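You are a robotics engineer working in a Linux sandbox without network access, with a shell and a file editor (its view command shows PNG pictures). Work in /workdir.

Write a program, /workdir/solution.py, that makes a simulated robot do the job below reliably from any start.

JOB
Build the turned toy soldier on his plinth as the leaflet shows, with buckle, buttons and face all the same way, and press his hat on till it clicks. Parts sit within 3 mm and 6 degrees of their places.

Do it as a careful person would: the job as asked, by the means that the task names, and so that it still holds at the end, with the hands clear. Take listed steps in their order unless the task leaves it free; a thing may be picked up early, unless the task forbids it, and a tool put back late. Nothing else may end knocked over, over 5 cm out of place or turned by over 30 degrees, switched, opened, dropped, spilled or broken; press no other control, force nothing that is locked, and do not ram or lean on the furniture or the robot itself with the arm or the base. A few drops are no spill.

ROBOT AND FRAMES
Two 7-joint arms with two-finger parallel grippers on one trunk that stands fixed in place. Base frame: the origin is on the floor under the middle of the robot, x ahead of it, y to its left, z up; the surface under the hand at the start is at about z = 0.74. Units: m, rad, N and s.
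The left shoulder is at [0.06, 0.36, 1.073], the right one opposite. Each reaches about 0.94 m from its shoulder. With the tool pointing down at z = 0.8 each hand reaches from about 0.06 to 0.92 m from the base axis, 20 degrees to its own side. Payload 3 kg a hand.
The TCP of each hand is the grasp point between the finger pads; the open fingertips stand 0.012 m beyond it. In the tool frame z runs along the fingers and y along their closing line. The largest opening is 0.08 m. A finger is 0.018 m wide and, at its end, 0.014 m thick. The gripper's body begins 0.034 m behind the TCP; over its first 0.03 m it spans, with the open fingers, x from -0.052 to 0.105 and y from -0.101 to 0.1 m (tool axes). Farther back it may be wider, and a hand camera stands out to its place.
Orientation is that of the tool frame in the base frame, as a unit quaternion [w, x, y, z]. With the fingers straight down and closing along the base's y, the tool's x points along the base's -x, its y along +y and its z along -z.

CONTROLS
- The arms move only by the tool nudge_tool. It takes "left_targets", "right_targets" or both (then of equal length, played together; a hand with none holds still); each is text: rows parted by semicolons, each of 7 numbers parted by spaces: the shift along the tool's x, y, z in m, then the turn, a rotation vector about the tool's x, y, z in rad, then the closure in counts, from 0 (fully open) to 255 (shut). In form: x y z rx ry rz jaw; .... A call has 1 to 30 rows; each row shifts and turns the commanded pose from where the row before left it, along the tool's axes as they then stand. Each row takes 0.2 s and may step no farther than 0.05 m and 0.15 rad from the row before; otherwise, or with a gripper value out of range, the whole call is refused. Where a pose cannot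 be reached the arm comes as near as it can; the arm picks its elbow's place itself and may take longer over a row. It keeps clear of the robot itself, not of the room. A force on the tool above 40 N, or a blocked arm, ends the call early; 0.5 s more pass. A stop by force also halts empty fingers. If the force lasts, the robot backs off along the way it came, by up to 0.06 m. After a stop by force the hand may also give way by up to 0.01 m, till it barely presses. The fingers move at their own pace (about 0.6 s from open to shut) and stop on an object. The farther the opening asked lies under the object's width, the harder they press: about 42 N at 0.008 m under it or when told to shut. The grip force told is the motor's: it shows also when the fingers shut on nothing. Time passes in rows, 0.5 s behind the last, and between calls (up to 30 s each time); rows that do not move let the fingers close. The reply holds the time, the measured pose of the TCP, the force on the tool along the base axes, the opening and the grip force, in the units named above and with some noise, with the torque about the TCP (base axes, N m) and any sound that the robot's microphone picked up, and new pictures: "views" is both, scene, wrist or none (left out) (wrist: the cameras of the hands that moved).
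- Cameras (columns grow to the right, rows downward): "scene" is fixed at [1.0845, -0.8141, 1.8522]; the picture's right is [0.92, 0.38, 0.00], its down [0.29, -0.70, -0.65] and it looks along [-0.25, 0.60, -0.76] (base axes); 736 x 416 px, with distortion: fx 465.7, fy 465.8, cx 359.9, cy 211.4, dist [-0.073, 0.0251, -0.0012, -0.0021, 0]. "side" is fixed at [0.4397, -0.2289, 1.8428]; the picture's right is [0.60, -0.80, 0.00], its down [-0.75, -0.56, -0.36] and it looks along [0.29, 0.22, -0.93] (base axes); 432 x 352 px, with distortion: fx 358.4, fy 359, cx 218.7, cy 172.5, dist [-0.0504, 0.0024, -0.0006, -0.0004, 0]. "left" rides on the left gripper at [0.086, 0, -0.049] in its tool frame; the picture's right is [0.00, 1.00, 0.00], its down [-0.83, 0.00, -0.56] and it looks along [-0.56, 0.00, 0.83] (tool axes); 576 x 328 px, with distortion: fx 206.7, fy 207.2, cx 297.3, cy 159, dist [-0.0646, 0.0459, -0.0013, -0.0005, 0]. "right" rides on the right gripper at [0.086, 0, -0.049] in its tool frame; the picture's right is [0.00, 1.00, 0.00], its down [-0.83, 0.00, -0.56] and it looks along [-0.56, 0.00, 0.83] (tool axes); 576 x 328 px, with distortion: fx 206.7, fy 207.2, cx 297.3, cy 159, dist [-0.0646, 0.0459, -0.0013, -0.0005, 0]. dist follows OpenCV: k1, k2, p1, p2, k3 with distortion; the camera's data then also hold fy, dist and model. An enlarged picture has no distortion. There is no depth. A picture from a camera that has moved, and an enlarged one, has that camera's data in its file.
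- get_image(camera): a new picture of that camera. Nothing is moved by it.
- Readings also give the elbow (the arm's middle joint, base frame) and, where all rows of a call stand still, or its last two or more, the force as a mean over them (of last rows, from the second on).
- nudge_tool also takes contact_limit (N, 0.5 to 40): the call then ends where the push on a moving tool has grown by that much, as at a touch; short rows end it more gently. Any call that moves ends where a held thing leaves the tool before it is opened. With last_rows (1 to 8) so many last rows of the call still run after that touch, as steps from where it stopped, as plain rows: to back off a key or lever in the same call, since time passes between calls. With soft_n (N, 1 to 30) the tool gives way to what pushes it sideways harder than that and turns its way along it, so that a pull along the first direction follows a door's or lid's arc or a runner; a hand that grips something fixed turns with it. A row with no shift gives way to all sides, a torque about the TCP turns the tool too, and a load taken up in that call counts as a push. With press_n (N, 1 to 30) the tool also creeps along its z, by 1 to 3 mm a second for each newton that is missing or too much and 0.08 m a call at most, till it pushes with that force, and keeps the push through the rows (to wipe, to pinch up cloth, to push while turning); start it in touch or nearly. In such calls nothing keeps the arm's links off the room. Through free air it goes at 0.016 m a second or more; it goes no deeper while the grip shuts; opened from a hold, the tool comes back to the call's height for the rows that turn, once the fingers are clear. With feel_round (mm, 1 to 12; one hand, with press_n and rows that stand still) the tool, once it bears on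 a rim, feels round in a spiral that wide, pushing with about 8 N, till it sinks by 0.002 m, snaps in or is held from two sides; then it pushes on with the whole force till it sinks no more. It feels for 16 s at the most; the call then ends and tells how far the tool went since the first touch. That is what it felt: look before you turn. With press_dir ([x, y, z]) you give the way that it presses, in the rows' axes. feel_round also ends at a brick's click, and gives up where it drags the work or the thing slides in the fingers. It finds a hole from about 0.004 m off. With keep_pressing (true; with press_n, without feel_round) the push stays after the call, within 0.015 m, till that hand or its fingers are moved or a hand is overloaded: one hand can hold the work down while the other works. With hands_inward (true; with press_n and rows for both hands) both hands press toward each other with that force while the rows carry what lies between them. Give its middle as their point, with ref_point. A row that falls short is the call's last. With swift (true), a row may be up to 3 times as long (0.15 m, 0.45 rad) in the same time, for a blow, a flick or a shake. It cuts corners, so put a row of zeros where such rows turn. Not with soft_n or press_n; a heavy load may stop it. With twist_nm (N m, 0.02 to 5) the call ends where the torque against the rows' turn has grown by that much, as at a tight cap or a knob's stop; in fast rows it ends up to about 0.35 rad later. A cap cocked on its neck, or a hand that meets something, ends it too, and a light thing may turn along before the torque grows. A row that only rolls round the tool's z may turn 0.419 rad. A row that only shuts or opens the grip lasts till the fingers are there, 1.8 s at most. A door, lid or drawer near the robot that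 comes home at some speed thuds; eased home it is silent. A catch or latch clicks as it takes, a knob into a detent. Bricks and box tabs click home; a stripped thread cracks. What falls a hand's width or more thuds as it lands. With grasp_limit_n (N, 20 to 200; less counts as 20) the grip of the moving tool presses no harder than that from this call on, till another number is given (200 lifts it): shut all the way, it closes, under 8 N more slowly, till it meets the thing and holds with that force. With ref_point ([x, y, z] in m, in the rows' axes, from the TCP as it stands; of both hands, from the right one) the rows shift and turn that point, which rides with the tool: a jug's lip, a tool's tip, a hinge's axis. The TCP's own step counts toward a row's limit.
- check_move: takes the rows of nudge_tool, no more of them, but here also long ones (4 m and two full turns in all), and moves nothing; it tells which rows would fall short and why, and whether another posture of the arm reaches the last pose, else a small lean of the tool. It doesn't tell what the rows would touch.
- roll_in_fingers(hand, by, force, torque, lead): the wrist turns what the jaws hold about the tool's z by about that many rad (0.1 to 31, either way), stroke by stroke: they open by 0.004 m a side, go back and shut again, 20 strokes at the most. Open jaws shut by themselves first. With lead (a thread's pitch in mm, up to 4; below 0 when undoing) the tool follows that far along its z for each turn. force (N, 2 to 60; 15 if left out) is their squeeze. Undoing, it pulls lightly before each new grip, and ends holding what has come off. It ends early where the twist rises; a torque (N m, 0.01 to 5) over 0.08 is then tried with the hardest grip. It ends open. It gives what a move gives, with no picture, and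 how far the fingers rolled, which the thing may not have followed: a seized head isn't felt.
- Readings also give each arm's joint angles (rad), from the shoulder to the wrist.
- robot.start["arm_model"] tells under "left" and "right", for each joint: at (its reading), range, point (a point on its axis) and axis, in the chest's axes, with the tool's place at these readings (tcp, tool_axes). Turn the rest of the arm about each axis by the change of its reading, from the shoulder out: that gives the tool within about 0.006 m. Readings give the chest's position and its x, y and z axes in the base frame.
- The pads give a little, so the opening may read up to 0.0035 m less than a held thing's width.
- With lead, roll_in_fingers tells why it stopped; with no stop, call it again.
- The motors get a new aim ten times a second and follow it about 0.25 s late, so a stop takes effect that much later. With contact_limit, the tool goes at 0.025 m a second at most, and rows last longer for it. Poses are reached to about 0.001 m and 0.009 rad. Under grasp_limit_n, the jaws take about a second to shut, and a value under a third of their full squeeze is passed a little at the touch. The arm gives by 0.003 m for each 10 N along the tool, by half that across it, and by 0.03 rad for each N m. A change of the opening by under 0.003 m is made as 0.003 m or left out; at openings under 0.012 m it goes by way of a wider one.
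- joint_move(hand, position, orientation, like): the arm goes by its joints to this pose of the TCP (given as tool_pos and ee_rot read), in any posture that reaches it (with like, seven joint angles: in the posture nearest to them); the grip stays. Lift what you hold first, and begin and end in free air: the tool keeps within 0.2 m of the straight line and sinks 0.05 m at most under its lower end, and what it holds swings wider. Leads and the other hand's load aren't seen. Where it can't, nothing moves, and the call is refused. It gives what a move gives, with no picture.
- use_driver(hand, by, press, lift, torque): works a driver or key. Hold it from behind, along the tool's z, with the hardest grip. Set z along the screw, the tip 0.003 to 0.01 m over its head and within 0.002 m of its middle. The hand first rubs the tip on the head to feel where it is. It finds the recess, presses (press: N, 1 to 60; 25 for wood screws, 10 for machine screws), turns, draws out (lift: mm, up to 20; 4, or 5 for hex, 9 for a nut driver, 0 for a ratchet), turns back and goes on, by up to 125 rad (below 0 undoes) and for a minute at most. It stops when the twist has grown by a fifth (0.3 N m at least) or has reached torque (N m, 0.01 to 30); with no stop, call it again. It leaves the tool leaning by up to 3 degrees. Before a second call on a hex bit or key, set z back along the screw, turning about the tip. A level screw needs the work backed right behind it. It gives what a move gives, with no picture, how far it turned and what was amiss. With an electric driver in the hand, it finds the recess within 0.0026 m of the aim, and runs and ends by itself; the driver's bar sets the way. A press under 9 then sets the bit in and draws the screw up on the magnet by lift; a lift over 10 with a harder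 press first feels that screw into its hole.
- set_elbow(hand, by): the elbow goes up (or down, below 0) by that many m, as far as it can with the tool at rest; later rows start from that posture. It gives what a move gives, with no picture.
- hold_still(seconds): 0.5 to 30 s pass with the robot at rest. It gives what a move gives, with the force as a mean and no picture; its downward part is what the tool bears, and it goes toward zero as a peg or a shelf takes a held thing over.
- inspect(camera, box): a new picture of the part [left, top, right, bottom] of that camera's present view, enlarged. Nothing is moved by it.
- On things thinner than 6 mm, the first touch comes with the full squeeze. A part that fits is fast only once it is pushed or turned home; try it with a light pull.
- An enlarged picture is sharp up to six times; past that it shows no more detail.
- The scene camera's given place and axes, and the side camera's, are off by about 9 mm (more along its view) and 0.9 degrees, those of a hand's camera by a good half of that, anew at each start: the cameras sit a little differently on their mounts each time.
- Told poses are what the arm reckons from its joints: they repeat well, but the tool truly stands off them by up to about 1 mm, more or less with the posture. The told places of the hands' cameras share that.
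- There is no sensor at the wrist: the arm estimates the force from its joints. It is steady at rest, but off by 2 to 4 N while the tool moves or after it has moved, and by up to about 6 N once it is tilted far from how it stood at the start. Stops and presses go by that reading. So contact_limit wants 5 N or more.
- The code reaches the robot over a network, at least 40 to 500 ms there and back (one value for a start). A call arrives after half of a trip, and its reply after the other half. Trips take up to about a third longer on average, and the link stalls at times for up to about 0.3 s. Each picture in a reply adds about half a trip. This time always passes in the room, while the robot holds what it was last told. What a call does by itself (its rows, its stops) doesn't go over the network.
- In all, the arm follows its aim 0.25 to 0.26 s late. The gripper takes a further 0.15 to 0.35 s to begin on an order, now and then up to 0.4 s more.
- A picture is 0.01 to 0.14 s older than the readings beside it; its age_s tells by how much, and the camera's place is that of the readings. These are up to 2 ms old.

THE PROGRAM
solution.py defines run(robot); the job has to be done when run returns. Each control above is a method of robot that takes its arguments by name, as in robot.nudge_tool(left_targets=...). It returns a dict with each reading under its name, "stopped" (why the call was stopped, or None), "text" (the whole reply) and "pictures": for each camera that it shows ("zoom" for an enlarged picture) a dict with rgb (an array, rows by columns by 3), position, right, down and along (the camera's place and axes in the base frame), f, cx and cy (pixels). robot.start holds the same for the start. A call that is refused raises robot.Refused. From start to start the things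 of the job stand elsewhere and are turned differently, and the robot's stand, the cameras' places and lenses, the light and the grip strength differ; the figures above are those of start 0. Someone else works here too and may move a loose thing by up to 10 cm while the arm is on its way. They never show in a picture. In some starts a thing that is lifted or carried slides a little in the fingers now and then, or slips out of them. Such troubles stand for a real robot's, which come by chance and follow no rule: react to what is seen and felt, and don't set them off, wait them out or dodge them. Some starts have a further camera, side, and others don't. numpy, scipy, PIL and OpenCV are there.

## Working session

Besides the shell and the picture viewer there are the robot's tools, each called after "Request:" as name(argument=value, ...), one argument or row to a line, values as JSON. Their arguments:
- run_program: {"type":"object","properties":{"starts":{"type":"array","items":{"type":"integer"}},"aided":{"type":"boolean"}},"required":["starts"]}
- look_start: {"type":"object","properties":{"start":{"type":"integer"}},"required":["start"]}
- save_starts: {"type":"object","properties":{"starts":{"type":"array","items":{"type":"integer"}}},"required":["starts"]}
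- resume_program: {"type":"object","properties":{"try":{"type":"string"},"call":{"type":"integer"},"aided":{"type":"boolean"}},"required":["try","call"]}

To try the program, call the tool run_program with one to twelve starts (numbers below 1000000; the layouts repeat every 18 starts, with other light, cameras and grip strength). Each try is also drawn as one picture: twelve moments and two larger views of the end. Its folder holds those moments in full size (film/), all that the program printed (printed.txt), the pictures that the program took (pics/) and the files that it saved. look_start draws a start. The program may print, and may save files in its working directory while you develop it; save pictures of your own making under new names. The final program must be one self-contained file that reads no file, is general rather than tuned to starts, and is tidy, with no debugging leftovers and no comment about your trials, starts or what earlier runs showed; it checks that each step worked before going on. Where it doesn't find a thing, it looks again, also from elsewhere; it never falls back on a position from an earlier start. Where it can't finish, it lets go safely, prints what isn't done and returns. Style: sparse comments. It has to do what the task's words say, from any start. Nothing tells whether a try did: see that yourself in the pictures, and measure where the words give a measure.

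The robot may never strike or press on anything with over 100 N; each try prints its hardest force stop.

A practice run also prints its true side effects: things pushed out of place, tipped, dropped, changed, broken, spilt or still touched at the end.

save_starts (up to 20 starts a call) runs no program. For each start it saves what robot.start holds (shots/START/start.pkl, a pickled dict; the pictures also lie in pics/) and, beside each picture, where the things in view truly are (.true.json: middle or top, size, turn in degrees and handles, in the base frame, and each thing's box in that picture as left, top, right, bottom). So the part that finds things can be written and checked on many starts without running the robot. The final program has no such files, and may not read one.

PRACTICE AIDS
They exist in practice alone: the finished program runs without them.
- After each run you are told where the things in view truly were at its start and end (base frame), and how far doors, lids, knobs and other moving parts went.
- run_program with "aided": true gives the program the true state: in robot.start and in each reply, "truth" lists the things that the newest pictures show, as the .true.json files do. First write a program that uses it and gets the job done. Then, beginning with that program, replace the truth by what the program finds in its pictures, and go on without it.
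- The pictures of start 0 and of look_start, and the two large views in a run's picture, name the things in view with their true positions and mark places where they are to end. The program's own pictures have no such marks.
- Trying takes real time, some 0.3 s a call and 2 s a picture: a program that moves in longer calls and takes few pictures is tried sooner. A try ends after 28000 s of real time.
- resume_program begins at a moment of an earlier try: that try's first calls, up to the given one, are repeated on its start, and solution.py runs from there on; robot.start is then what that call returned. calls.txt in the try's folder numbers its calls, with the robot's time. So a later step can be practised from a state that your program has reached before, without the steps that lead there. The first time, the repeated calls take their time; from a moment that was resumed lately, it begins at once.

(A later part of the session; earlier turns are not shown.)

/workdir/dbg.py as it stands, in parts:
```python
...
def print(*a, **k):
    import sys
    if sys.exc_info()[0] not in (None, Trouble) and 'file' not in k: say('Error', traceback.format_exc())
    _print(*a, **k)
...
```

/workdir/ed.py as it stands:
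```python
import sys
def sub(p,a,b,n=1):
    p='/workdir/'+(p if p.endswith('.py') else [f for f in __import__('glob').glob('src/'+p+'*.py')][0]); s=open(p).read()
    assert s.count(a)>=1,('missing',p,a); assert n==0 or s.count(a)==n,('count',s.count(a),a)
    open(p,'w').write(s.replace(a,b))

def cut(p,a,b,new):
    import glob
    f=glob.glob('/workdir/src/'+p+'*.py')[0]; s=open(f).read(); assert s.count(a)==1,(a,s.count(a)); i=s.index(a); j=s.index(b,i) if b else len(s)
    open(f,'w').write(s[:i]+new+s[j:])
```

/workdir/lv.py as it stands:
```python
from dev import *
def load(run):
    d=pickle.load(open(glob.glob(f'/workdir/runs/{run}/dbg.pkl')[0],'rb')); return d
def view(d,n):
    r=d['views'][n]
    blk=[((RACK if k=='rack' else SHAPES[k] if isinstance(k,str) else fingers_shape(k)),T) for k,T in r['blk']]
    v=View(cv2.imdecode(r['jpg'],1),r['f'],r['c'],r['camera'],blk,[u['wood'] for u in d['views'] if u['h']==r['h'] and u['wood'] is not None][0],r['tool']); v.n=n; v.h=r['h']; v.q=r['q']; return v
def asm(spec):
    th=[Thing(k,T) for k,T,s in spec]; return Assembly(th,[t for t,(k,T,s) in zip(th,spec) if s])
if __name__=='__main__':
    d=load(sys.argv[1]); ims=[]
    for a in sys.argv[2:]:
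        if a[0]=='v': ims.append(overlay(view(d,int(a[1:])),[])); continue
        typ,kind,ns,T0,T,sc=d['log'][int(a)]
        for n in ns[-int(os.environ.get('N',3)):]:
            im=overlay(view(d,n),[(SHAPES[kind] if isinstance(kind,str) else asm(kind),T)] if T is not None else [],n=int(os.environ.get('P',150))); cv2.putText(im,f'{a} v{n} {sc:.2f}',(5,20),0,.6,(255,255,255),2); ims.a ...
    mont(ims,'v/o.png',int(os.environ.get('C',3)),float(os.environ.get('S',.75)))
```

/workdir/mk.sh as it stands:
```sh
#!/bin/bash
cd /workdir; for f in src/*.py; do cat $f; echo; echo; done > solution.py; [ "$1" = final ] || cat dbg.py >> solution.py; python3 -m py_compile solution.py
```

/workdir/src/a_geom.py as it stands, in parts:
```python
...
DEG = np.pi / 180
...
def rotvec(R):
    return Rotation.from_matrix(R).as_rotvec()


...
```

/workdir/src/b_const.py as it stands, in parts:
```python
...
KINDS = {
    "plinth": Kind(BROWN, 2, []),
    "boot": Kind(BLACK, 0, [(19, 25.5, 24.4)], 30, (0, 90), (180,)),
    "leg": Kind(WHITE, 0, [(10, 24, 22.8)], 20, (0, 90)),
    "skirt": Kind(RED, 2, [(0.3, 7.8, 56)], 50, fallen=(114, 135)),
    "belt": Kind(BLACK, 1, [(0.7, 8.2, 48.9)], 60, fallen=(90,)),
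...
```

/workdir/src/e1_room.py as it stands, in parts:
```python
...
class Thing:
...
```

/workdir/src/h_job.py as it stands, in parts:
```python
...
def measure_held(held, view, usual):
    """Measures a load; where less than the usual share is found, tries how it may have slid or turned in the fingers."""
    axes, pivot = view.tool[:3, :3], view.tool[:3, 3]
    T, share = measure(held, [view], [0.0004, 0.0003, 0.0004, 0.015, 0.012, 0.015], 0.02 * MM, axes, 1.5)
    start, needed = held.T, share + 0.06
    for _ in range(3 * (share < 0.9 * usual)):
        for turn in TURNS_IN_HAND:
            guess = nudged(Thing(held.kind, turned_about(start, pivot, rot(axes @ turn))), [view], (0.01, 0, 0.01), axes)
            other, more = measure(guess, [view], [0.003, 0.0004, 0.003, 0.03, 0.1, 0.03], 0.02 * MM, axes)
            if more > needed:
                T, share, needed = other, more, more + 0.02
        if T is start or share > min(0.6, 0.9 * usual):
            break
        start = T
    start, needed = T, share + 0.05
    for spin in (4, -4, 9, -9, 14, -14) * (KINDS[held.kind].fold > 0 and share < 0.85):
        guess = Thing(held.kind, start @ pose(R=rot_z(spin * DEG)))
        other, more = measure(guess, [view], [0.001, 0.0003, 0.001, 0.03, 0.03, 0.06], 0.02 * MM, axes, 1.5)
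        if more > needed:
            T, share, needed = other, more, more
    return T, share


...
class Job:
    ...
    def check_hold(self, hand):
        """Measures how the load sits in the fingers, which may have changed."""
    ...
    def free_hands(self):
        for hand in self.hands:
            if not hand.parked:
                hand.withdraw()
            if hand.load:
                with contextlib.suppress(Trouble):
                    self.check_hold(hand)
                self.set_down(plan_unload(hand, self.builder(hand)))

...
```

Request:
run_program(
  starts=[37,39,44,46,36,38,40,41],
)

```text
start 37: the program ran to its end; ended at 554 s after 407 calls; force stops 0; side effects: ts skirt is still touched; picture: runs/020_start37/film.png
truly, at the start (base frame, m): dowelled plinth middle [0.744, -0.024, 0.787], turned -84.0 degrees; boot middle [0.582, 0.156, 0.762], turned -99.0 degrees; trouser leg middle [0.736, 0.334, 0.766], turned 141.0 degrees; boot middle [0.644, 0.244, 0.762], turned -95.0 degrees; trouser leg middle [0.671, 0.41, 0.751], turned 178.0 degrees; coat skirt middle [0.72, 0.191, 0.768], turned -83.0 degrees; belt middle [0.83, 0.404, 0.744], turned -110.0 degrees; buttoned chest middle [0.91, 0.269, 0.765], turned -32.0 degrees; shoulder yoke middle [0.743, 0.262, 0.76], turned 5.0 degrees; arm middle [0.92, -0.285, 0.748], turned -138.0 degrees; arm middle [0.942, -0.425, 0.748], turned -169.0 degrees; painted head middle [0.647, -0.251, 0.774], turned -57.0 degrees; hat brim middle [0.665, -0.393, 0.759], turned -90.0 degrees; plume middle [0.818, -0.466, 0.759], turned 93.0 degrees; tall hat middle [0.761, -0.429, 0.766], turned -41.0 degrees; soldier head board middle [0.74, -0.308, 0.758], turned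 -90.0 degrees
truly, at the end (base frame, m): dowelled plinth middle [0.745, -0.024, 0.787], turned -84.0 degrees; boot middle [0.747, -0.037, 0.775], turned -152.0 degrees; trouser leg middle [0.747, -0.037, 0.805], turned -60.0 degrees; boot middle [0.744, -0.01, 0.775], turned -122.0 degrees; trouser leg middle [0.744, -0.01, 0.805], turned -167.0 degrees; coat skirt middle [0.72, 0.191, 0.799], turned -83.0 degrees; belt middle [0.83, 0.404, 0.744], turned -110.0 degrees; buttoned chest middle [0.91, 0.269, 0.765], turned -32.0 degrees; shoulder yoke middle [0.744, 0.262, 0.76], turned 5.0 degrees; arm middle [0.92, -0.285, 0.748], turned -138.0 degrees; arm middle [0.942, -0.425, 0.748], turned -169.0 degrees; painted head middle [0.647, -0.251, 0.774], turned -57.0 degrees; hat brim middle [0.665, -0.393, 0.759], turned -90.0 degrees; plume middle [0.818, -0.466, 0.759], turned 93.0 degrees; tall hat middle [0.761, -0.429, 0.766], turned -41.0 degrees; soldier body board middle [0.722, 0.261, 0.744], turned -95.0 degrees
Looking again: the boot has moved
Looking again: the part has slipped out of the fingers
Looking again: the leg is not where it was
Looking again: can't multiply sequence by non-int of type 'numpy.bool'
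Looking again: can't multiply sequence by non-int of type 'numpy.bool'
Looking again: can't multiply sequence by non-int of type 'numpy.bool'
Looking again: can't multiply sequence by non-int of type 'numpy.bool'
Looking again: can't multiply sequence by non-int of type 'numpy.bool'
Looking again: can't multiply sequence by non-int of type 'numpy.bool'
Looking again: can't multiply sequence by non-int of type 'numpy.bool'
Looking again: can't multiply sequence by non-int of type 'numpy.bool'
Looking again: can't multiply sequence by non-int of type 'numpy.bool'
Looking again: can't multiply sequence by non-int of type 'numpy.bool'
*a, **k)
  File "solution.py", line 1608, in measure_held
    for spin in (4, -4, 9, -9, 14, -14) * (KINDS[held.kind].fold > 0 and share < 0.85):
                ~~~~~~~~~~~~~~~~~~~~~~~~^~~~~~~~~~~~~~~~~~~~~~~~~~~~~~~~~~~~~~~~~~~~~~
TypeError: can't multiply sequence by non-int of type 'numpy.bool'

done 4 clock 554 real 783 cpu 94 views 128

start 39: the program ran to its end; ended at 534 s after 320 calls; force stops 0; side effects: ts skirt is still touched; picture: runs/020_start39/film.png
truly, at the start (base frame, m): dowelled plinth middle [0.732, -0.019, 0.787], turned -50.0 degrees; boot middle [0.606, 0.31, 0.762], turned -165.0 degrees; trouser leg middle [0.846, 0.258, 0.766], turned 65.0 degrees; boot middle [0.59, 0.39, 0.751], turned -98.0 degrees; trouser leg middle [0.864, 0.418, 0.751], turned -15.0 degrees; coat skirt middle [0.593, 0.1, 0.759], turned -123.0 degrees; belt middle [0.743, 0.396, 0.753], turned 110.0 degrees; buttoned chest middle [0.79, 0.163, 0.774], turned 57.0 degrees; shoulder yoke middle [0.8, 0.332, 0.76], turned -104.0 degrees; arm middle [0.869, -0.293, 0.757], turned 6.0 degrees; arm middle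 [0.904, -0.195, 0.748], turned -156.0 degrees; painted head middle [0.574, -0.361, 0.765], turned -40.0 degrees; hat brim middle [0.665, -0.393, 0.759], turned -90.0 degrees; plume middle [0.789, -0.321, 0.768], turned 169.0 degrees; tall hat middle [0.843, -0.426, 0.766], turned 23.0 degrees; soldier body board middle [0.73, 0.295, 0.744], turned -106.0 degrees
truly, at the end (base frame, m): dowelled plinth middle [0.732, -0.02, 0.787], turned -50.0 degrees; boot middle [0.741, -0.03, 0.775], turned -105.0 degrees; trouser leg middle [0.741, -0.031, 0.805], turned 29.0 degrees; boot middle [0.724, -0.01, 0.775], turned 155.0 degrees; trouser leg middle [0.724, -0.01, 0.805], turned 31.0 degrees; coat skirt middle [0.593, 0.1, 0.789], turned -123.0 degrees; belt middle [0.743, 0.396, 0.753], turned 110.0 degrees; buttoned chest middle [0.79, 0.163, 0.774], turned 57.0 degrees; shoulder yoke middle [0.8, 0.332, 0.76], turned -104.0 degrees; arm middle [0.869, -0.293, 0.757], turned 6.0 degrees; arm middle [0.904, -0.195, 0.748], turned -156.0 degrees; painted head middle [0.574, -0.361, 0.765], turned -40.0 degrees; hat brim middle [0.665, -0.393, 0.759], turned -90.0 degrees; plume middle [0.789, -0.321, 0.768], turned 169.0 degrees; tall hat middle [0.843, -0.426, 0.766], turned 23.0 degrees; soldier body board middle [0.73, 0.295, 0.744], turned -106.0 degrees
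Looking again: the boot is not where it was
Looking again: can't multiply sequence by non-int of type 'numpy.bool'
Looking again: can't multiply sequence by non-int of type 'numpy.bool'
Looking again: can't multiply sequence by non-int of type 'numpy.bool'
Looking again: can't multiply sequence by non-int of type 'numpy.bool'
Looking again: can't multiply sequence by non-int of type 'numpy.bool'
Looking again: can't multiply sequence by non-int of type 'numpy.bool'
Looking again: can't multiply sequence by non-int of type 'numpy.bool'
Looking again: can't multiply sequence by non-int of type 'numpy.bool'
Looking again: can't multiply sequence by non-int of type 'numpy.bool'
Looking again: can't multiply sequence by non-int of type 'numpy.bool'
*a, **k)
  File "solution.py", line 1608, in measure_held
    for spin in (4, -4, 9, -9, 14, -14) * (KINDS[held.kind].fold > 0 and share < 0.85):
                ~~~~~~~~~~~~~~~~~~~~~~~~^~~~~~~~~~~~~~~~~~~~~~~~~~~~~~~~~~~~~~~~~~~~~~
TypeError: can't multiply sequence by non-int of type 'numpy.bool'

done 4 clock 533 real 706 cpu 80 views 96

start 44: the program ran to its end; ended at 521 s after 332 calls; force stops 0; side effects: ts skirt is still touched; picture: runs/020_start44/film.png
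truly, at the start (base frame, m): dowelled plinth middle [0.646, 0.037, 0.787], turned 161.0 degrees; boot middle [0.567, 0.331, 0.753], turned 170.0 degrees; trouser leg middle [0.627, 0.475, 0.757], turned 178.0 degrees; boot middle [0.78, 0.455, 0.751], turned -178.0 degrees; trouser leg middle [0.747, 0.453, 0.751], turned -2.0 degrees; coat skirt middle [0.758, 0.189, 0.768], turned 19.0 degrees; belt middle [0.646, 0.313, 0.753], turned 140.0 degrees; buttoned chest middle [0.857, 0.16, 0.772], turned 67.0 degrees; shoulder yoke middle [0.865, 0.413, 0.76], turned -177.0 degrees; arm middle [0.882, -0.217, 0.754], turned 105.0 degrees; arm middle [0.887, -0.35, 0.756], turned -57.0 degrees; painted head middle [0.675, -0.189, 0.774], turned -170.0 degrees; hat brim middle [0.684, -0.38, 0.759], turned -78.0 degrees; plume middle [0.73, -0.268, 0.768], turned -149.0 degrees; tall hat middle [0.654, -0.312, 0.766], turned 7.0 degrees; soldier body board middle [0.761, 0.301, 0.744], turned -93.0 degrees
truly, at the end (base frame, m): dowelled plinth middle [0.644, 0.037, 0.787], turned 161.0 degrees; boot middle [0.656, 0.032, 0.775], turned -132.0 degrees; trouser leg middle [0.631, 0.041, 0.805], turned 139.0 degrees; boot middle [0.631, 0.041, 0.775], turned 78.0 degrees; trouser leg middle [0.656, 0.032, 0.805], turned 21.0 degrees; coat skirt middle [0.759, 0.189, 0.798], turned 19.0 degrees; belt middle [0.646, 0.313, 0.753], turned 140.0 degrees; buttoned chest middle [0.857, 0.16, 0.772], turned 67.0 degrees; shoulder yoke middle [0.865, 0.413, 0.76], turned -177.0 degrees; arm middle [0.882, -0.217, 0.754], turned 105.0 degrees; arm middle [0.887, -0.35, 0.756], turned -57.0 degrees; painted head middle [0.675, -0.189, 0.774], turned -170.0 degrees; hat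 brim middle [0.684, -0.38, 0.759], turned -78.0 degrees; plume middle [0.73, -0.268, 0.768], turned -149.0 degrees; tall hat middle [0.654, -0.312, 0.766], turned 7.0 degrees; soldier body board middle [0.761, 0.301, 0.744], turned -93.0 degrees
Looking again: can't multiply sequence by non-int of type 'numpy.bool'
Looking again: can't multiply sequence by non-int of type 'numpy.bool'
Looking again: can't multiply sequence by non-int of type 'numpy.bool'
Looking again: can't multiply sequence by non-int of type 'numpy.bool'
Looking again: can't multiply sequence by non-int of type 'numpy.bool'
Looking again: can't multiply sequence by non-int of type 'numpy.bool'
Looking again: can't multiply sequence by non-int of type 'numpy.bool'
Looking again: can't multiply sequence by non-int of type 'numpy.bool'
Looking again: can't multiply sequence by non-int of type 'numpy.bool'
Looking again: can't multiply sequence by non-int of type 'numpy.bool'
*a, **k)
  File "solution.py", line 1608, in measure_held
    for spin in (4, -4, 9, -9, 14, -14) * (KINDS[held.kind].fold > 0 and share < 0.85):
                ~~~~~~~~~~~~~~~~~~~~~~~~^~~~~~~~~~~~~~~~~~~~~~~~~~~~~~~~~~~~~~~~~~~~~~
TypeError: can't multiply sequence by non-int of type 'numpy.bool'

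done 4 clock 521 real 769 cpu 75 views 91

start 46: the program ran to its end; ended at 433 s after 290 calls; force stops 0; side effects: ts skirt is still touched; picture: runs/020_start46/film.png
truly, at the start (base frame, m): dowelled plinth middle [0.746, -0.128, 0.787], turned -30.0 degrees; boot middle [0.572, 0.048, 0.753], turned 124.0 degrees; trouser leg middle [0.618, 0.226, 0.766], turned 74.0 degrees; boot middle [0.798, 0.322, 0.753], turned -86.0 degrees; trouser leg middle [0.714, 0.303, 0.757], turned -109.0 degrees; coat skirt middle [0.651, 0.095, 0.768], turned 91.0 degrees; belt middle [0.713, 0.222, 0.753], turned -94.0 degrees; buttoned chest middle [0.881, 0.033, 0.772], turned 56.0 degrees; shoulder yoke middle [0.831, 0.177, 0.76], turned 72.0 degrees; arm middle [0.919, -0.393, 0.753], turned -82.0 degrees; arm middle [0.9, -0.5, 0.749], turned 178.0 degrees; painted head middle [0.58, -0.34, 0.765], turned -172.0 degrees; hat brim middle [0.674, -0.513, 0.759], turned -91.0 degrees; plume middle [0.702, -0.417, 0.768], turned -10.0 degrees; tall hat middle [0.747, -0.574, 0.763], turned 161.0 degrees; soldier body board middle [0.74, 0.153, 0.744], turned -90.0 degrees
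truly, at the end (base frame, m): dowelled plinth middle [0.746, -0.127, 0.787], turned -32.0 degrees; boot middle [0.758, -0.135, 0.775], turned -60.0 degrees; trouser leg middle [0.758, -0.134, 0.805], turned -161.0 degrees; boot middle [0.735, -0.12, 0.775], turned 152.0 degrees; trouser leg middle [0.735, -0.12, 0.805], turned -54.0 degrees; coat skirt middle [0.65, 0.095, 0.798], turned 91.0 degrees; belt middle [0.713, 0.222, 0.753], turned -94.0 degrees; buttoned chest middle [0.881, 0.033, 0.772], turned 56.0 degrees; shoulder yoke middle [0.831, 0.177, 0.76], turned 72.0 degrees; arm middle [0.919, -0.393, 0.753], turned -82.0 degrees; arm middle [0.9, -0.5, 0.749], turned 178.0 degrees; painted head middle [0.58, -0.34, 0.765], turned -172.0 degrees; hat brim middle [0.674, -0.513, 0.759], turned -91.0 degrees; plume middle [0.702, -0.417, 0.768], turned -10.0 degrees; tall hat middle [0.747, -0.574, 0.763], turned 161.0 degrees; soldier body board middle [0.74, 0.153, 0.744], turned -90.0 degrees
Looking again: can't multiply sequence by non-int of type 'numpy.bool'
Looking again: can't multiply sequence by non-int of type 'numpy.bool'
Looking again: can't multiply sequence by non-int of type 'numpy.bool'
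Looking again: can't multiply sequence by non-int of type 'numpy.bool'
Looking again: can't multiply sequence by non-int of type 'numpy.bool'
Looking again: can't multiply sequence by non-int of type 'numpy.bool'
Looking again: can't multiply sequence by non-int of type 'numpy.bool'
Looking again: can't multiply sequence by non-int of type 'numpy.bool'
Looking again: can't multiply sequence by non-int of type 'numpy.bool'
Looking again: can't multiply sequence by non-int of type 'numpy.bool'
*a, **k)
  File "solution.py", line 1608, in measure_held
    for spin in (4, -4, 9, -9, 14, -14) * (KINDS[held.kind].fold > 0 and share < 0.85):
                ~~~~~~~~~~~~~~~~~~~~~~~~^~~~~~~~~~~~~~~~~~~~~~~~~~~~~~~~~~~~~~~~~~~~~~
TypeError: can't multiply sequence by non-int of type 'numpy.bool'

done 4 clock 433 real 651 cpu 87 views 81

start 36: the program ran to its end; ended at 437 s after 293 calls; force stops 0; side effects: ts skirt is still touched; picture: runs/020_start36/film.png
truly, at the start (base frame, m): dowelled plinth middle [0.694, 0.064, 0.787], turned 148.0 degrees; boot middle [0.618, 0.276, 0.762], turned -117.0 degrees; trouser leg middle [0.615, 0.342, 0.766], turned 70.0 degrees; boot middle [0.633, 0.473, 0.753], turned 121.0 degrees; trouser leg middle [0.82, 0.458, 0.751], turned 0.0 degrees; coat skirt middle [0.747, 0.203, 0.768], turned -88.0 degrees; belt middle [0.759, 0.39, 0.753], turned -120.0 degrees; buttoned chest middle [0.889, 0.418, 0.77], turned 75.0 degrees; shoulder yoke middle [0.734, 0.46, 0.751], turned -169.0 degrees; arm middle [0.895, -0.366, 0.749], turned 145.0 degrees; arm middle [0.795, -0.172, 0.758], turned -146.0 degrees; painted head middle [0.652, -0.212, 0.774], turned 152.0 degrees; hat brim middle [0.657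, -0.343, 0.759], turned -93.0 degrees; plume middle [0.82, -0.3, 0.768], turned 102.0 degrees; tall hat middle [0.757, -0.383, 0.766], turned 172.0 degrees; soldier body board middle [0.74, 0.303, 0.744], turned -90.0 degrees
truly, at the end (base frame, m): dowelled plinth middle [0.693, 0.063, 0.787], turned 147.0 degrees; boot middle [0.704, 0.056, 0.775], turned -160.0 degrees; trouser leg middle [0.704, 0.056, 0.805], turned 7.0 degrees; boot middle [0.681, 0.071, 0.775], turned -102.0 degrees; trouser leg middle [0.681, 0.071, 0.805], turned 56.0 degrees; coat skirt middle [0.747, 0.203, 0.798], turned -88.0 degrees; belt middle [0.759, 0.39, 0.753], turned -120.0 degrees; buttoned chest middle [0.889, 0.418, 0.77], turned 75.0 degrees; shoulder yoke middle [0.734, 0.46, 0.751], turned -169.0 degrees; arm middle [0.895, -0.366, 0.749], turned 145.0 degrees; arm middle [0.795, -0.172, 0.758], turned -146.0 degrees; painted head middle [0.652, -0.212, 0.774], turned 152.0 degrees; hat brim middle [0.657, -0.343, 0.759], turned -93.0 degrees; plume middle [0.82, -0.3, 0.768], turned 102.0 degrees; tall hat middle [0.757, -0.383, 0.766], turned 172.0 degrees; soldier body board middle [0.74, 0.303, 0.744], turned -90.0 degrees
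Looking again: can't multiply sequence by non-int of type 'numpy.bool'
Looking again: can't multiply sequence by non-int of type 'numpy.bool'
Looking again: can't multiply sequence by non-int of type 'numpy.bool'
Looking again: can't multiply sequence by non-int of type 'numpy.bool'
Looking again: can't multiply sequence by non-int of type 'numpy.bool'
Looking again: can't multiply sequence by non-int of type 'numpy.bool'
Looking again: can't multiply sequence by non-int of type 'numpy.bool'
Looking again: can't multiply sequence by non-int of type 'numpy.bool'
Looking again: can't multiply sequence by non-int of type 'numpy.bool'
Looking again: can't multiply sequence by non-int of type 'numpy.bool'
*a, **k)
  File "solution.py", line 1608, in measure_held
    for spin in (4, -4, 9, -9, 14, -14) * (KINDS[held.kind].fold > 0 and share < 0.85):
                ~~~~~~~~~~~~~~~~~~~~~~~~^~~~~~~~~~~~~~~~~~~~~~~~~~~~~~~~~~~~~~~~~~~~~~
TypeError: can't multiply sequence by non-int of type 'numpy.bool'

done 4 clock 437 real 619 cpu 67 views 83

start 38: the program ran to its end; ended at 398 s after 289 calls; force stops 0; side effects: ts skirt is still touched; picture: runs/020_start38/film.png
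truly, at the start (base frame, m): dowelled plinth middle [0.724, -0.02, 0.787], turned -90.0 degrees; boot middle [0.641, 0.154, 0.762], turned -63.0 degrees; trouser leg middle [0.767, 0.341, 0.766], turned 116.0 degrees; boot middle [0.637, 0.235, 0.762], turned 149.0 degrees; trouser leg middle [0.638, 0.421, 0.757], turned -114.0 degrees; coat skirt middle [0.727, 0.163, 0.768], turned -87.0 degrees; belt middle [0.758, 0.273, 0.753], turned -115.0 degrees; buttoned chest middle [0.904, 0.244, 0.765], turned -95.0 degrees; shoulder yoke middle [0.855, 0.354, 0.76], turned -163.0 degrees; arm middle [0.93, -0.306, 0.748], turned -122.0 degrees; arm middle [0.857, -0.184, 0.755], turned -167.0 degrees; painted head middle [0.611, -0.177, 0.774], turned -41.0 degrees; hat brim middle [0.665, -0.393, 0.759], turned -90.0 degrees; plume middle [0.753, -0.327, 0.768], turned 81.0 degrees; tall hat middle [0.777, -0.377, 0.766], turned -114.0 degrees; soldier body board middle [0.74, 0.253, 0.744], turned -90.0 degrees
truly, at the end (base frame, m): dowelled plinth middle [0.724, -0.019, 0.787], turned -90.0 degrees; boot middle [0.723, -0.032, 0.775], turned -100.0 degrees; trouser leg middle [0.724, -0.033, 0.805], turned 122.0 degrees; boot middle [0.723, -0.005, 0.775], turned -113.0 degrees; trouser leg middle [0.723, -0.006, 0.805], turned 140.0 degrees; coat skirt middle [0.727, 0.163, 0.798], turned -87.0 degrees; belt middle [0.758, 0.273, 0.753], turned -115.0 degrees; buttoned chest middle [0.904, 0.244, 0.765], turned -95.0 degrees; shoulder yoke middle [0.855, 0.354, 0.76], turned -163.0 degrees; arm middle [0.93, -0.306, 0.748], turned -122.0 degrees; arm middle [0.857, -0.184, 0.755], turned -167.0 degrees; painted head middle [0.611, -0.177, 0.774], turned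 -41.0 degrees; hat brim middle [0.665, -0.393, 0.759], turned -90.0 degrees; plume middle [0.753, -0.327, 0.768], turned 81.0 degrees; tall hat middle [0.777, -0.377, 0.766], turned -114.0 degrees; soldier body board middle [0.74, 0.253, 0.744], turned -90.0 degrees
Looking again: can't multiply sequence by non-int of type 'numpy.bool'
Looking again: can't multiply sequence by non-int of type 'numpy.bool'
Looking again: can't multiply sequence by non-int of type 'numpy.bool'
Looking again: can't multiply sequence by non-int of type 'numpy.bool'
Looking again: can't multiply sequence by non-int of type 'numpy.bool'
Looking again: can't multiply sequence by non-int of type 'numpy.bool'
Looking again: can't multiply sequence by non-int of type 'numpy.bool'
Looking again: can't multiply sequence by non-int of type 'numpy.bool'
Looking again: can't multiply sequence by non-int of type 'numpy.bool'
Looking again: can't multiply sequence by non-int of type 'numpy.bool'
*a, **k)
  File "solution.py", line 1608, in measure_held
    for spin in (4, -4, 9, -9, 14, -14) * (KINDS[held.kind].fold > 0 and share < 0.85):
                ~~~~~~~~~~~~~~~~~~~~~~~~^~~~~~~~~~~~~~~~~~~~~~~~~~~~~~~~~~~~~~~~~~~~~~
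TypeError: can't multiply sequence by non-int of type 'numpy.bool'

done 4 clock 398 real 633 cpu 73 views 85

start 40: the program ran to its end; ended at 447 s after 339 calls; force stops 0; side effects: ts skirt is still touched; picture: runs/020_start40/film.png
truly, at the start (base frame, m): dowelled plinth middle [0.728, 0.097, 0.787], turned 162.0 degrees; boot middle [0.698, 0.25, 0.762], turned 119.0 degrees; trouser leg middle [0.617, 0.377, 0.766], turned -5.0 degrees; boot middle [0.651, 0.527, 0.753], turned 110.0 degrees; trouser leg middle [0.622, 0.497, 0.751], turned -177.0 degrees; coat skirt middle [0.584, 0.246, 0.765], turned 151.0 degrees; belt middle [0.736, 0.402, 0.753], turned -4.0 degrees; buttoned chest middle [0.827, 0.229, 0.774], turned -37.0 degrees; shoulder yoke middle [0.818, 0.503, 0.757], turned 116.0 degrees; arm middle [0.874, -0.159, 0.757], turned 171.0 degrees; arm middle [0.854, -0.061, 0.754], turned 156.0 degrees; painted head middle [0.61, -0.366, 0.765], turned 139.0 degrees; hat brim middle [0.665, -0.293, 0.759], turned -90.0 degrees; plume middle [0.723, -0.387, 0.747], turned 117.0 degrees; tall hat middle [0.828, -0.33, 0.766], turned -81.0 degrees; soldier body board middle [0.734, 0.342, 0.744], turned -90.0 degrees
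truly, at the end (base frame, m): dowelled plinth middle [0.726, 0.097, 0.787], turned 162.0 degrees; boot middle [0.739, 0.093, 0.775], turned 156.0 degrees; trouser leg middle [0.739, 0.093, 0.805], turned -55.0 degrees; boot middle [0.713, 0.101, 0.775], turned -68.0 degrees; trouser leg middle [0.714, 0.101, 0.805], turned -179.0 degrees; coat skirt middle [0.583, 0.246, 0.795], turned 151.0 degrees; belt middle [0.736, 0.402, 0.753], turned -4.0 degrees; buttoned chest middle [0.827, 0.229, 0.774], turned -37.0 degrees; shoulder yoke middle [0.818, 0.503, 0.757], turned 116.0 degrees; arm middle [0.874, -0.159, 0.757], turned 171.0 degrees; arm middle [0.854, -0.061, 0.754], turned 156.0 degrees; painted head middle [0.61, -0.366, 0.765], turned 139.0 degrees; hat brim middle [0.665, -0.293, 0.759], turned -90.0 degrees; plume middle [0.723, -0.387, 0.747], turned 117.0 degrees; tall hat middle [0.828, -0.33, 0.766], turned -81.0 degrees; soldier body board middle [0.734, 0.342, 0.744], turned -90.0 degrees
Looking again: the part has slipped out of the fingers
Looking again: can't multiply sequence by non-int of type 'numpy.bool'
Looking again: can't multiply sequence by non-int of type 'numpy.bool'
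Looking again: can't multiply sequence by non-int of type 'numpy.bool'
Looking again: can't multiply sequence by non-int of type 'numpy.bool'
Looking again: can't multiply sequence by non-int of type 'numpy.bool'
Looking again: can't multiply sequence by non-int of type 'numpy.bool'
Looking again: can't multiply sequence by non-int of type 'numpy.bool'
Looking again: can't multiply sequence by non-int of type 'numpy.bool'
Looking again: can't multiply sequence by non-int of type 'numpy.bool'
Looking again: can't multiply sequence by non-int of type 'numpy.bool'
*a, **k)
  File "solution.py", line 1608, in measure_held
    for spin in (4, -4, 9, -9, 14, -14) * (KINDS[held.kind].fold > 0 and share < 0.85):
                ~~~~~~~~~~~~~~~~~~~~~~~~^~~~~~~~~~~~~~~~~~~~~~~~~~~~~~~~~~~~~~~~~~~~~~
TypeError: can't multiply sequence by non-int of type 'numpy.bool'

done 4 clock 447 real 645 cpu 75 views 99

start 41: the program ran to its end; ended at 434 s after 290 calls; force stops 0; side effects: ts skirt is still touched; picture: runs/020_start41/film.png
truly, at the start (base frame, m): dowelled plinth middle [0.707, -0.02, 0.787], turned 158.0 degrees; boot middle [0.574, 0.195, 0.753], turned -12.0 degrees; trouser leg middle [0.861, 0.303, 0.766], turned -107.0 degrees; boot middle [0.624, 0.337, 0.762], turned 93.0 degrees; trouser leg middle [0.635, 0.397, 0.757], turned -94.0 degrees; coat skirt middle [0.6, 0.115, 0.765], turned 114.0 degrees; belt middle [0.758, 0.323, 0.753], turned -118.0 degrees; buttoned chest middle [0.827, 0.196, 0.774], turned 3.0 degrees; shoulder yoke middle [0.864, 0.399, 0.751], turned -153.0 degrees; arm middle [0.889, -0.33, 0.755], turned -79.0 degrees; arm middle [0.897, -0.371, 0.753], turned -122.0 degrees; painted head middle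 [0.566, -0.2, 0.765], turned 33.0 degrees; hat brim middle [0.674, -0.39, 0.759], turned -88.0 degrees; plume middle [0.787, -0.43, 0.768], turned 28.0 degrees; tall hat middle [0.787, -0.298, 0.766], turned 169.0 degrees; soldier body board middle [0.746, 0.236, 0.744], turned -89.0 degrees
truly, at the end (base frame, m): dowelled plinth middle [0.706, -0.022, 0.787], turned 157.0 degrees; boot middle [0.718, -0.027, 0.775], turned 90.0 degrees; trouser leg middle [0.718, -0.027, 0.805], turned 31.0 degrees; boot middle [0.694, -0.017, 0.775], turned -127.0 degrees; trouser leg middle [0.694, -0.017, 0.805], turned -146.0 degrees; coat skirt middle [0.6, 0.115, 0.795], turned 114.0 degrees; belt middle [0.758, 0.323, 0.753], turned -118.0 degrees; buttoned chest middle [0.827, 0.196, 0.774], turned 3.0 degrees; shoulder yoke middle [0.864, 0.399, 0.751], turned -153.0 degrees; arm middle [0.889, -0.33, 0.755], turned -79.0 degrees; arm middle [0.897, -0.371, 0.753], turned -122.0 degrees; painted head middle [0.566, -0.2, 0.765], turned 33.0 degrees; hat brim middle [0.674, -0.39, 0.759], turned -88.0 degrees; plume middle [0.787, -0.43, 0.768], turned 28.0 degrees; tall hat middle [0.787, -0.298, 0.766], turned 169.0 degrees; soldier body board middle [0.746, 0.236, 0.744], turned -89.0 degrees
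Looking again: can't multiply sequence by non-int of type 'numpy.bool'
Looking again: can't multiply sequence by non-int of type 'numpy.bool'
Looking again: can't multiply sequence by non-int of type 'numpy.bool'
Looking again: can't multiply sequence by non-int of type 'numpy.bool'
Looking again: can't multiply sequence by non-int of type 'numpy.bool'
Looking again: can't multiply sequence by non-int of type 'numpy.bool'
Looking again: can't multiply sequence by non-int of type 'numpy.bool'
Looking again: can't multiply sequence by non-int of type 'numpy.bool'
Looking again: can't multiply sequence by non-int of type 'numpy.bool'
Looking again: can't multiply sequence by non-int of type 'numpy.bool'
*a, **k)
  File "solution.py", line 1608, in measure_held
    for spin in (4, -4, 9, -9, 14, -14) * (KINDS[held.kind].fold > 0 and share < 0.85):
                ~~~~~~~~~~~~~~~~~~~~~~~~^~~~~~~~~~~~~~~~~~~~~~~~~~~~~~~~~~~~~~~~~~~~~~
TypeError: can't multiply sequence by non-int of type 'numpy.bool'

done 4 clock 433 real 673 cpu 74 views 83
```

```bash
cd /workdir && python3 - <<'E'
from ed import *
sub('h_', "for spin in (4, -4, 9, -9, 14, -14) * (KINDS[held.kind].fold > 0 and share < 0.85):", "for spin in (4, -4, 9, -9, 14, -14) if KINDS[held.kind].fold and share < 0.85 else ():")
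sub('h_', "for _ in range(3 * (share < 0.9 * usual)):", "for _ in range(3 if share < 0.9 * usual else 0):")
sub('h_', """                with contextlib.suppress(Trouble):
                    self.check_hold(hand)""", """                with contextlib.suppress(Exception):
                    self.check_hold(hand)""")
sub('h_', """            with contextlib.suppress(Trouble):
                self.free_hands()""", """            with contextlib.suppress(Exception):
                self.free_hands()""")
E
./mk.sh; cat > t9.py <<'E'
from lv import *
import time
for run in sys.argv[1:]:
    d=load(run); prev=None; usual=0
    for i,(typ,kind,ns,T0,T,sc) in enumerate(d['log']):
        if typ!='held' and kind in list(KINDS): usual=0
        if typ=='held' and KINDS[kind].fold:
            v=view(d,ns[0]); t=time.time(); U,s=measure_held(Thing(kind,T0),v,usual or 1.0); usual=max(usual,s)
            print(f'{i} {kind} {sc:.2f}->{s:.2f} {rotvec(T[:3,:3].T@U[:3,:3])[2]/DEG:.1f}° {np.linalg.norm(T[:3,3]-U[:3,3])*1e3:.1f}mm {time.time()-t:.0f}s',end=' | ')
E
python3 t9.py 019_start15 019_start14; grep -n "check_seat\|do_step" runs/020_start46/log.txt | tail -4; tail -3 runs/020_start46/calls.txt
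```

```text
60 skirt 0.90->0.90 0.0° 0.0mm 0s | 63 skirt 0.92->0.92 0.0° 0.0mm 1s | 64 skirt 0.90->0.90 0.0° 0.0mm 0s | 74 belt 0.87->0.87 0.0° 0.0mm 1s | 77 belt 0.91->0.91 0.0° 0.0mm 1s | 78 belt 0.74->0.74 0.0° 0.0mm 1s | 88 chest 0.56->0.75 0.2° 0.0mm 2s | 91 chest 0.54->0.77 4.0° 0.3mm 2s | 92 chest 0.51->0.75 5.2° 0.1mm 2s | 95 chest 0.51->0.77 5.4° 0.2mm 2s | 96 chest 0.51->0.77 5.7° 0.2mm 2s | 99 chest 0.46->0.74 11.6° 0.3mm 2s | 100 chest 0.47->0.75 11.8° 0.2mm 2s | 103 chest 0.46->0.75 11.7° 0.1mm 2s | 104 chest 0.49->0.76 11.6° 0.2mm 2s | 107 chest 0.47->0.74 11.3° 0.1mm 2s | 108 chest 0.48->0.77 10.0° 0.2mm 2s | 111 chest 0.47->0.75 11.0° 0.1mm 2s | 112 chest 0.48->0.77 11.3° 0.1mm 2s | 113 chest 0.48->0.77 10.0° 0.1mm 2s | 127 chest 0.76->0.77 -0.0° 0.0mm 2s | 130 chest 0.78->0.81 -0.1° 0.0mm 0s | 131 chest 0.79->0.77 -0.1° 0.0mm 0s | 140 yoke 0.90->0.90 0.0° 0.0mm 0s | 143 yoke 0.92->0.92 0.0° 0.0mm 1s | 146 yoke 0.92->0.92 0.0° 0.0mm 0s | 147 yoke 0.92->0.92 0.0° 0.0mm 0s | 75 skirt 0.88->0.88 0.0° 0.0mm 1s | 78 skirt 0.91->0.91 0.0° 0.0mm 0s | 79 skirt 0.90->0.90 0.0° 0.0mm 0s | 89 belt 0.82->0.82 0.0° 0.0mm 1s | 92 belt 0.79->0.79 0.0° 0.0mm 0s | 93 belt 0.80->0.80 0.0° 0.0mm 0s | 104 chest 0.69->0.77 -1.6° 0.4mm 2s | 107 chest 0.66->0.82 1.8° 0.2mm 2s | 110 chest 0.63->0.80 1.4° 0.2mm 0s | 111 chest 0.64->0.80 1.2° 0.1mm 0s | 120 yoke 0.86->0.86 0.0° 0.0mm 1s | 123 yoke 0.93->0.93 0.0° 0.0mm 0s | 124 yoke 0.96->0.96 0.0° 0.0mm 0s | 187 head 0.84->0.84 0.0° 0.0mm 1s | 190 head 0.85->0.85 0.0° 0.0mm 0s | 191 head 0.82->0.82 0.0° 0.0mm 0s | 173: 361.3 check_seat leg leg
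177: 369.1 do_step skirt
197:    self.do_step(STEPS[done])
201:  File "solution.py", line 2022, in do_step
288 430.8 s inspect
289 432.8 s hold_still
290 432.9 s inspect
```

Request:
run_program(
  starts=[55,57,62,64,54,59],
)

```text
start 55: the program ran to its end; ended at 1246 s after 847 calls; force stops 0; side effects: none; picture: runs/021_start55/film.png
truly, at the start (base frame, m): dowelled plinth middle [0.744, -0.024, 0.787], turned -84.0 degrees; boot middle [0.582, 0.156, 0.762], turned -99.0 degrees; trouser leg middle [0.736, 0.334, 0.766], turned 141.0 degrees; boot middle [0.644, 0.244, 0.762], turned -95.0 degrees; trouser leg middle [0.671, 0.41, 0.751], turned 178.0 degrees; coat skirt middle [0.72, 0.191, 0.768], turned -83.0 degrees; belt middle [0.83, 0.404, 0.744], turned -110.0 degrees; buttoned chest middle [0.91, 0.269, 0.765], turned -32.0 degrees; shoulder yoke middle [0.743, 0.262, 0.76], turned 5.0 degrees; arm middle [0.92, -0.285, 0.748], turned -138.0 degrees; arm middle [0.942, -0.425, 0.748], turned -169.0 degrees; painted head middle [0.647, -0.251, 0.774], turned -57.0 degrees; hat brim middle [0.665, -0.393, 0.759], turned -90.0 degrees; plume middle [0.818, -0.466, 0.759], turned 93.0 degrees; tall hat middle [0.761, -0.429, 0.766], turned -41.0 degrees; soldier body board middle [0.721, 0.261, 0.744], turned -95.0 degrees
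truly, at the end (base frame, m): dowelled plinth middle [0.743, -0.025, 0.787], turned -85.0 degrees; boot middle [0.744, -0.038, 0.775], turned 179.0 degrees; trouser leg middle [0.744, -0.038, 0.805], turned 144.0 degrees; boot middle [0.741, -0.011, 0.775], turned 76.0 degrees; trouser leg middle [0.742, -0.012, 0.805], turned -167.0 degrees; coat skirt middle [0.743, -0.025, 0.841], turned -85.0 degrees; belt middle [0.743, -0.025, 0.844], turned -85.0 degrees; buttoned chest middle [0.744, -0.025, 0.874], turned -86.0 degrees; shoulder yoke middle [0.744, -0.025, 0.902], turned 94.0 degrees; arm middle [0.741, 0.011, 0.876], turned 94.0 degrees; arm middle [0.746, -0.062, 0.876], turned -26.0 degrees; painted head middle [0.744, -0.026, 0.925], turned -85.0 degrees; hat brim middle [0.744, -0.025, 0.936], turned -87.0 degrees; plume middle [0.744, -0.025, 0.98], turned 117.0 degrees; tall hat middle [0.744, -0.026, 0.956], turned -23.0 degrees
done 14 clock 1246 real 1344 cpu 187 views 196

start 57: the program ran to its end; ended at 1336 s after 928 calls; force stops 0; side effects: none; picture: runs/021_start57/film.png
truly, at the start (base frame, m): dowelled plinth middle [0.732, -0.019, 0.787], turned -50.0 degrees; boot middle [0.606, 0.31, 0.762], turned -165.0 degrees; trouser leg middle [0.846, 0.258, 0.766], turned 65.0 degrees; boot middle [0.59, 0.39, 0.751], turned -98.0 degrees; trouser leg middle [0.864, 0.418, 0.751], turned -15.0 degrees; coat skirt middle [0.593, 0.1, 0.759], turned -123.0 degrees; belt middle [0.743, 0.396, 0.753], turned 110.0 degrees; buttoned chest middle [0.79, 0.163, 0.774], turned 57.0 degrees; shoulder yoke middle [0.8, 0.332, 0.76], turned -104.0 degrees; arm middle [0.869, -0.293, 0.757], turned 6.0 degrees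; arm middle [0.904, -0.195, 0.748], turned -156.0 degrees; painted head middle [0.574, -0.361, 0.765], turned -40.0 degrees; hat brim middle [0.665, -0.393, 0.759], turned -90.0 degrees; plume middle [0.789, -0.321, 0.768], turned 169.0 degrees; tall hat middle [0.843, -0.426, 0.766], turned 23.0 degrees; soldier head board middle [0.74, -0.308, 0.758], turned -90.0 degrees
truly, at the end (base frame, m): dowelled plinth middle [0.73, -0.019, 0.787], turned -51.0 degrees; boot middle [0.739, -0.029, 0.775], turned -88.0 degrees; trouser leg middle [0.739, -0.029, 0.805], turned 105.0 degrees; boot middle [0.722, -0.008, 0.775], turned 76.0 degrees; trouser leg middle [0.722, -0.008, 0.805], turned 31.0 degrees; coat skirt middle [0.73, -0.018, 0.841], turned 129.0 degrees; belt middle [0.731, -0.018, 0.844], turned -52.0 degrees; buttoned chest middle [0.731, -0.018, 0.874], turned -52.0 degrees; shoulder yoke middle [0.731, -0.017, 0.902], turned 129.0 degrees; arm middle [0.708, 0.011, 0.876], turned -155.0 degrees; arm middle [0.754, -0.046, 0.876], turned 32.0 degrees; painted head middle [0.731, -0.017, 0.925], turned -50.0 degrees; hat brim middle [0.73, -0.018, 0.936], turned -59.0 degrees; plume middle [0.731, -0.017, 0.98], turned 83.0 degrees; tall hat middle [0.731, -0.017, 0.956], turned 58.0 degrees
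Looking again: the yoke is not where it was
Looking again: the arm is not where it was
Looking again: stopped in row 3 (right hand): the force on the tool changed by as much as was asked; the commanded pose now lies on the row's line, as far along as the tool got
done 14 clock 1336 real 1362 cpu 223 views 230

start 62: the program ran to its end; ended at 1335 s after 938 calls; force stops 0; side effects: none; picture: runs/021_start62/film.png
truly, at the start (base frame, m): dowelled plinth middle [0.646, 0.037, 0.787], turned 161.0 degrees; boot middle [0.567, 0.331, 0.753], turned 170.0 degrees; trouser leg middle [0.627, 0.475, 0.757], turned 178.0 degrees; boot middle [0.78, 0.455, 0.751], turned -178.0 degrees; trouser leg middle [0.747, 0.453, 0.751], turned -2.0 degrees; coat skirt middle [0.758, 0.189, 0.768], turned 19.0 degrees; belt middle [0.646, 0.313, 0.753], turned 140.0 degrees; buttoned chest middle [0.857, 0.16, 0.772], turned 67.0 degrees; shoulder yoke middle [0.865, 0.413, 0.76], turned -177.0 degrees; arm middle [0.882, -0.217, 0.754], turned 105.0 degrees; arm middle [0.887, -0.35, 0.756], turned -57.0 degrees; painted head middle [0.675, -0.189, 0.774], turned -170.0 degrees; hat brim middle [0.684, -0.38, 0.759], turned -78.0 degrees; plume middle [0.73, -0.268, 0.768], turned -149.0 degrees; tall hat middle [0.654, -0.312, 0.766], turned 7.0 degrees; soldier head board middle [0.74, -0.281, 0.758], turned -78.0 degrees
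truly, at the end (base frame, m): dowelled plinth middle [0.643, 0.037, 0.787], turned 162.0 degrees; boot middle [0.656, 0.033, 0.775], turned -131.0 degrees; trouser leg middle [0.631, 0.041, 0.805], turned 149.0 degrees; boot middle [0.631, 0.041, 0.775], turned 94.0 degrees; trouser leg middle [0.657, 0.033, 0.805], turned 12.0 degrees; coat skirt middle [0.644, 0.037, 0.841], turned -18.0 degrees; belt middle [0.643, 0.037, 0.844], turned 161.0 degrees; buttoned chest middle [0.644, 0.037, 0.874], turned -19.0 degrees; shoulder yoke middle [0.644, 0.037, 0.902], turned 161.0 degrees; arm middle [0.609, 0.049, 0.876], turned 56.0 degrees; arm middle [0.678, 0.026, 0.876], turned -118.0 degrees; painted head middle [0.643, 0.038, 0.925], turned -23.0 degrees; hat brim middle [0.643, 0.038, 0.936], turned -63.0 degrees; plume middle [0.644, 0.038, 0.98], turned -140.0 degrees; tall hat middle [0.643, 0.038, 0.956], turned 72.0 degrees
Looking again: the part has slipped out of the fingers
done 14 clock 1335 real 1437 cpu 227 views 226

start 64: the program ran to its end; ended at 1573 s after 831 calls; force stops 0; side effects: none; picture: runs/021_start64/film.png
truly, at the start (base frame, m): dowelled plinth middle [0.746, -0.128, 0.787], turned -30.0 degrees; boot middle [0.572, 0.048, 0.753], turned 124.0 degrees; trouser leg middle [0.618, 0.226, 0.766], turned 74.0 degrees; boot middle [0.798, 0.322, 0.753], turned -86.0 degrees; trouser leg middle [0.714, 0.303, 0.757], turned -109.0 degrees; coat skirt middle [0.651, 0.095, 0.768], turned 91.0 degrees; belt middle [0.713, 0.222, 0.753], turned -94.0 degrees; buttoned chest middle [0.881, 0.033, 0.772], turned 56.0 degrees; shoulder yoke middle [0.831, 0.177, 0.76], turned 72.0 degrees; arm middle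 [0.919, -0.393, 0.753], turned -82.0 degrees; arm middle [0.9, -0.5, 0.749], turned 178.0 degrees; painted head middle [0.58, -0.34, 0.765], turned -172.0 degrees; hat brim middle [0.674, -0.513, 0.759], turned -91.0 degrees; plume middle [0.702, -0.417, 0.768], turned -10.0 degrees; tall hat middle [0.747, -0.574, 0.763], turned 161.0 degrees; soldier body board middle [0.74, 0.153, 0.744], turned -90.0 degrees
truly, at the end (base frame, m): dowelled plinth middle [0.749, -0.13, 0.787], turned -30.0 degrees; boot middle [0.761, -0.136, 0.775], turned -64.0 degrees; trouser leg middle [0.76, -0.137, 0.805], turned 46.0 degrees; boot middle [0.737, -0.123, 0.775], turned -176.0 degrees; trouser leg middle [0.737, -0.123, 0.805], turned 160.0 degrees; coat skirt middle [0.749, -0.13, 0.841], turned -30.0 degrees; belt middle [0.749, -0.13, 0.844], turned -30.0 degrees; buttoned chest middle [0.75, -0.13, 0.874], turned -30.0 degrees; shoulder yoke middle [0.75, -0.13, 0.902], turned -32.0 degrees; arm middle [0.781, -0.15, 0.876], turned 175.0 degrees; arm middle [0.719, -0.111, 0.876], turned 76.0 degrees; painted head middle [0.75, -0.13, 0.925], turned -33.0 degrees; hat brim middle [0.75, -0.13, 0.936], turned -89.0 degrees; plume middle [0.75, -0.13, 0.98], turned 50.0 degrees; tall hat middle [0.75, -0.13, 0.956], turned -172.0 degrees
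done 14 clock 1573 real 1422 cpu 192 views 188

start 54: the program ran to its end; ended at 1462 s after 885 calls; force stops 0; side effects: none; picture: runs/021_start54/film.png
truly, at the start (base frame, m): dowelled plinth middle [0.694, 0.064, 0.787], turned 148.0 degrees; boot middle [0.618, 0.276, 0.762], turned -117.0 degrees; trouser leg middle [0.615, 0.342, 0.766], turned 70.0 degrees; boot middle [0.633, 0.473, 0.753], turned 121.0 degrees; trouser leg middle [0.82, 0.458, 0.751], turned 0.0 degrees; coat skirt middle [0.747, 0.203, 0.768], turned -88.0 degrees; belt middle [0.759, 0.39, 0.753], turned -120.0 degrees; buttoned chest middle [0.889, 0.418, 0.77], turned 75.0 degrees; shoulder yoke middle [0.734, 0.46, 0.751], turned -169.0 degrees; arm middle [0.895, -0.366, 0.749], turned 145.0 degrees; arm middle [0.795, -0.172, 0.758], turned -146.0 degrees; painted head middle [0.652, -0.212, 0.774], turned 152.0 degrees; hat brim middle [0.657, -0.343, 0.759], turned -93.0 degrees; plume middle [0.82, -0.3, 0.768], turned 102.0 degrees; tall hat middle [0.757, -0.383, 0.766], turned 172.0 degrees; soldier head board middle [0.736, -0.261, 0.758], turned -93.0 degrees
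truly, at the end (base frame, m): dowelled plinth middle [0.693, 0.065, 0.787], turned 147.0 degrees; boot middle [0.704, 0.057, 0.775], turned 126.0 degrees; trouser leg middle [0.705, 0.057, 0.805], turned 36.0 degrees; boot middle [0.682, 0.072, 0.775], turned -125.0 degrees; trouser leg middle [0.682, 0.072, 0.805], turned -87.0 degrees; coat skirt middle [0.693, 0.064, 0.841], turned -33.0 degrees; belt middle [0.693, 0.064, 0.844], turned -33.0 degrees; buttoned chest middle [0.694, 0.065, 0.874], turned -33.0 degrees; shoulder yoke middle [0.694, 0.065, 0.902], turned 147.0 degrees; arm middle [0.663, 0.085, 0.876], turned 26.0 degrees; arm middle [0.724, 0.045, 0.876], turned 176.0 degrees; painted head middle [0.694, 0.065, 0.925], turned -34.0 degrees; hat brim middle [0.694, 0.065, 0.936], turned -27.0 degrees; plume middle [0.694, 0.065, 0.98], turned 157.0 degrees; tall hat middle [0.694, 0.065, 0.956], turned 177.0 degrees
Looking again: the boot has slid in the fingers
done 14 clock 1461 real 1497 cpu 187 views 215

start 59: the program ran to its end; ended at 1477 s after 841 calls; force stops 0; side effects: none; picture: runs/021_start59/film.png
truly, at the start (base frame, m): dowelled plinth middle [0.707, -0.02, 0.787], turned 158.0 degrees; boot middle [0.574, 0.195, 0.753], turned -12.0 degrees; trouser leg middle [0.861, 0.303, 0.766], turned -107.0 degrees; boot middle [0.624, 0.337, 0.762], turned 93.0 degrees; trouser leg middle [0.635, 0.397, 0.757], turned -94.0 degrees; coat skirt middle [0.6, 0.115, 0.765], turned 114.0 degrees; belt middle [0.758, 0.323, 0.753], turned -118.0 degrees; buttoned chest middle [0.827, 0.196, 0.774], turned 3.0 degrees; shoulder yoke middle [0.864, 0.399, 0.751], turned -153.0 degrees; arm middle [0.889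, -0.33, 0.755], turned -79.0 degrees; arm middle [0.897, -0.371, 0.753], turned -122.0 degrees; painted head middle [0.566, -0.2, 0.765], turned 33.0 degrees; hat brim middle [0.674, -0.39, 0.759], turned -88.0 degrees; plume middle [0.787, -0.43, 0.768], turned 28.0 degrees; tall hat middle [0.787, -0.298, 0.766], turned 169.0 degrees; soldier body board middle [0.746, 0.236, 0.744], turned -89.0 degrees
truly, at the end (base frame, m): dowelled plinth middle [0.706, -0.02, 0.787], turned 158.0 degrees; boot middle [0.719, -0.025, 0.775], turned 101.0 degrees; trouser leg middle [0.718, -0.025, 0.805], turned 32.0 degrees; boot middle [0.694, -0.016, 0.775], turned -93.0 degrees; trouser leg middle [0.693, -0.015, 0.805], turned 167.0 degrees; coat skirt middle [0.706, -0.02, 0.841], turned 158.0 degrees; belt middle [0.707, -0.02, 0.844], turned -22.0 degrees; buttoned chest middle [0.706, -0.02, 0.874], turned -22.0 degrees; shoulder yoke middle [0.706, -0.02, 0.902], turned 160.0 degrees; arm middle [0.672, -0.008, 0.876], turned 52.0 degrees; arm middle [0.74, -0.032, 0.876], turned -178.0 degrees; painted head middle [0.705, -0.02, 0.925], turned -19.0 degrees; hat brim middle [0.705, -0.02, 0.936], turned -48.0 degrees; plume middle [0.706, -0.02, 0.98], turned 69.0 degrees; tall hat middle [0.705, -0.02, 0.956], turned -136.0 degrees
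Looking again: the leg is not where it was
done 14 clock 1476 real 1466 cpu 205 views 204
```

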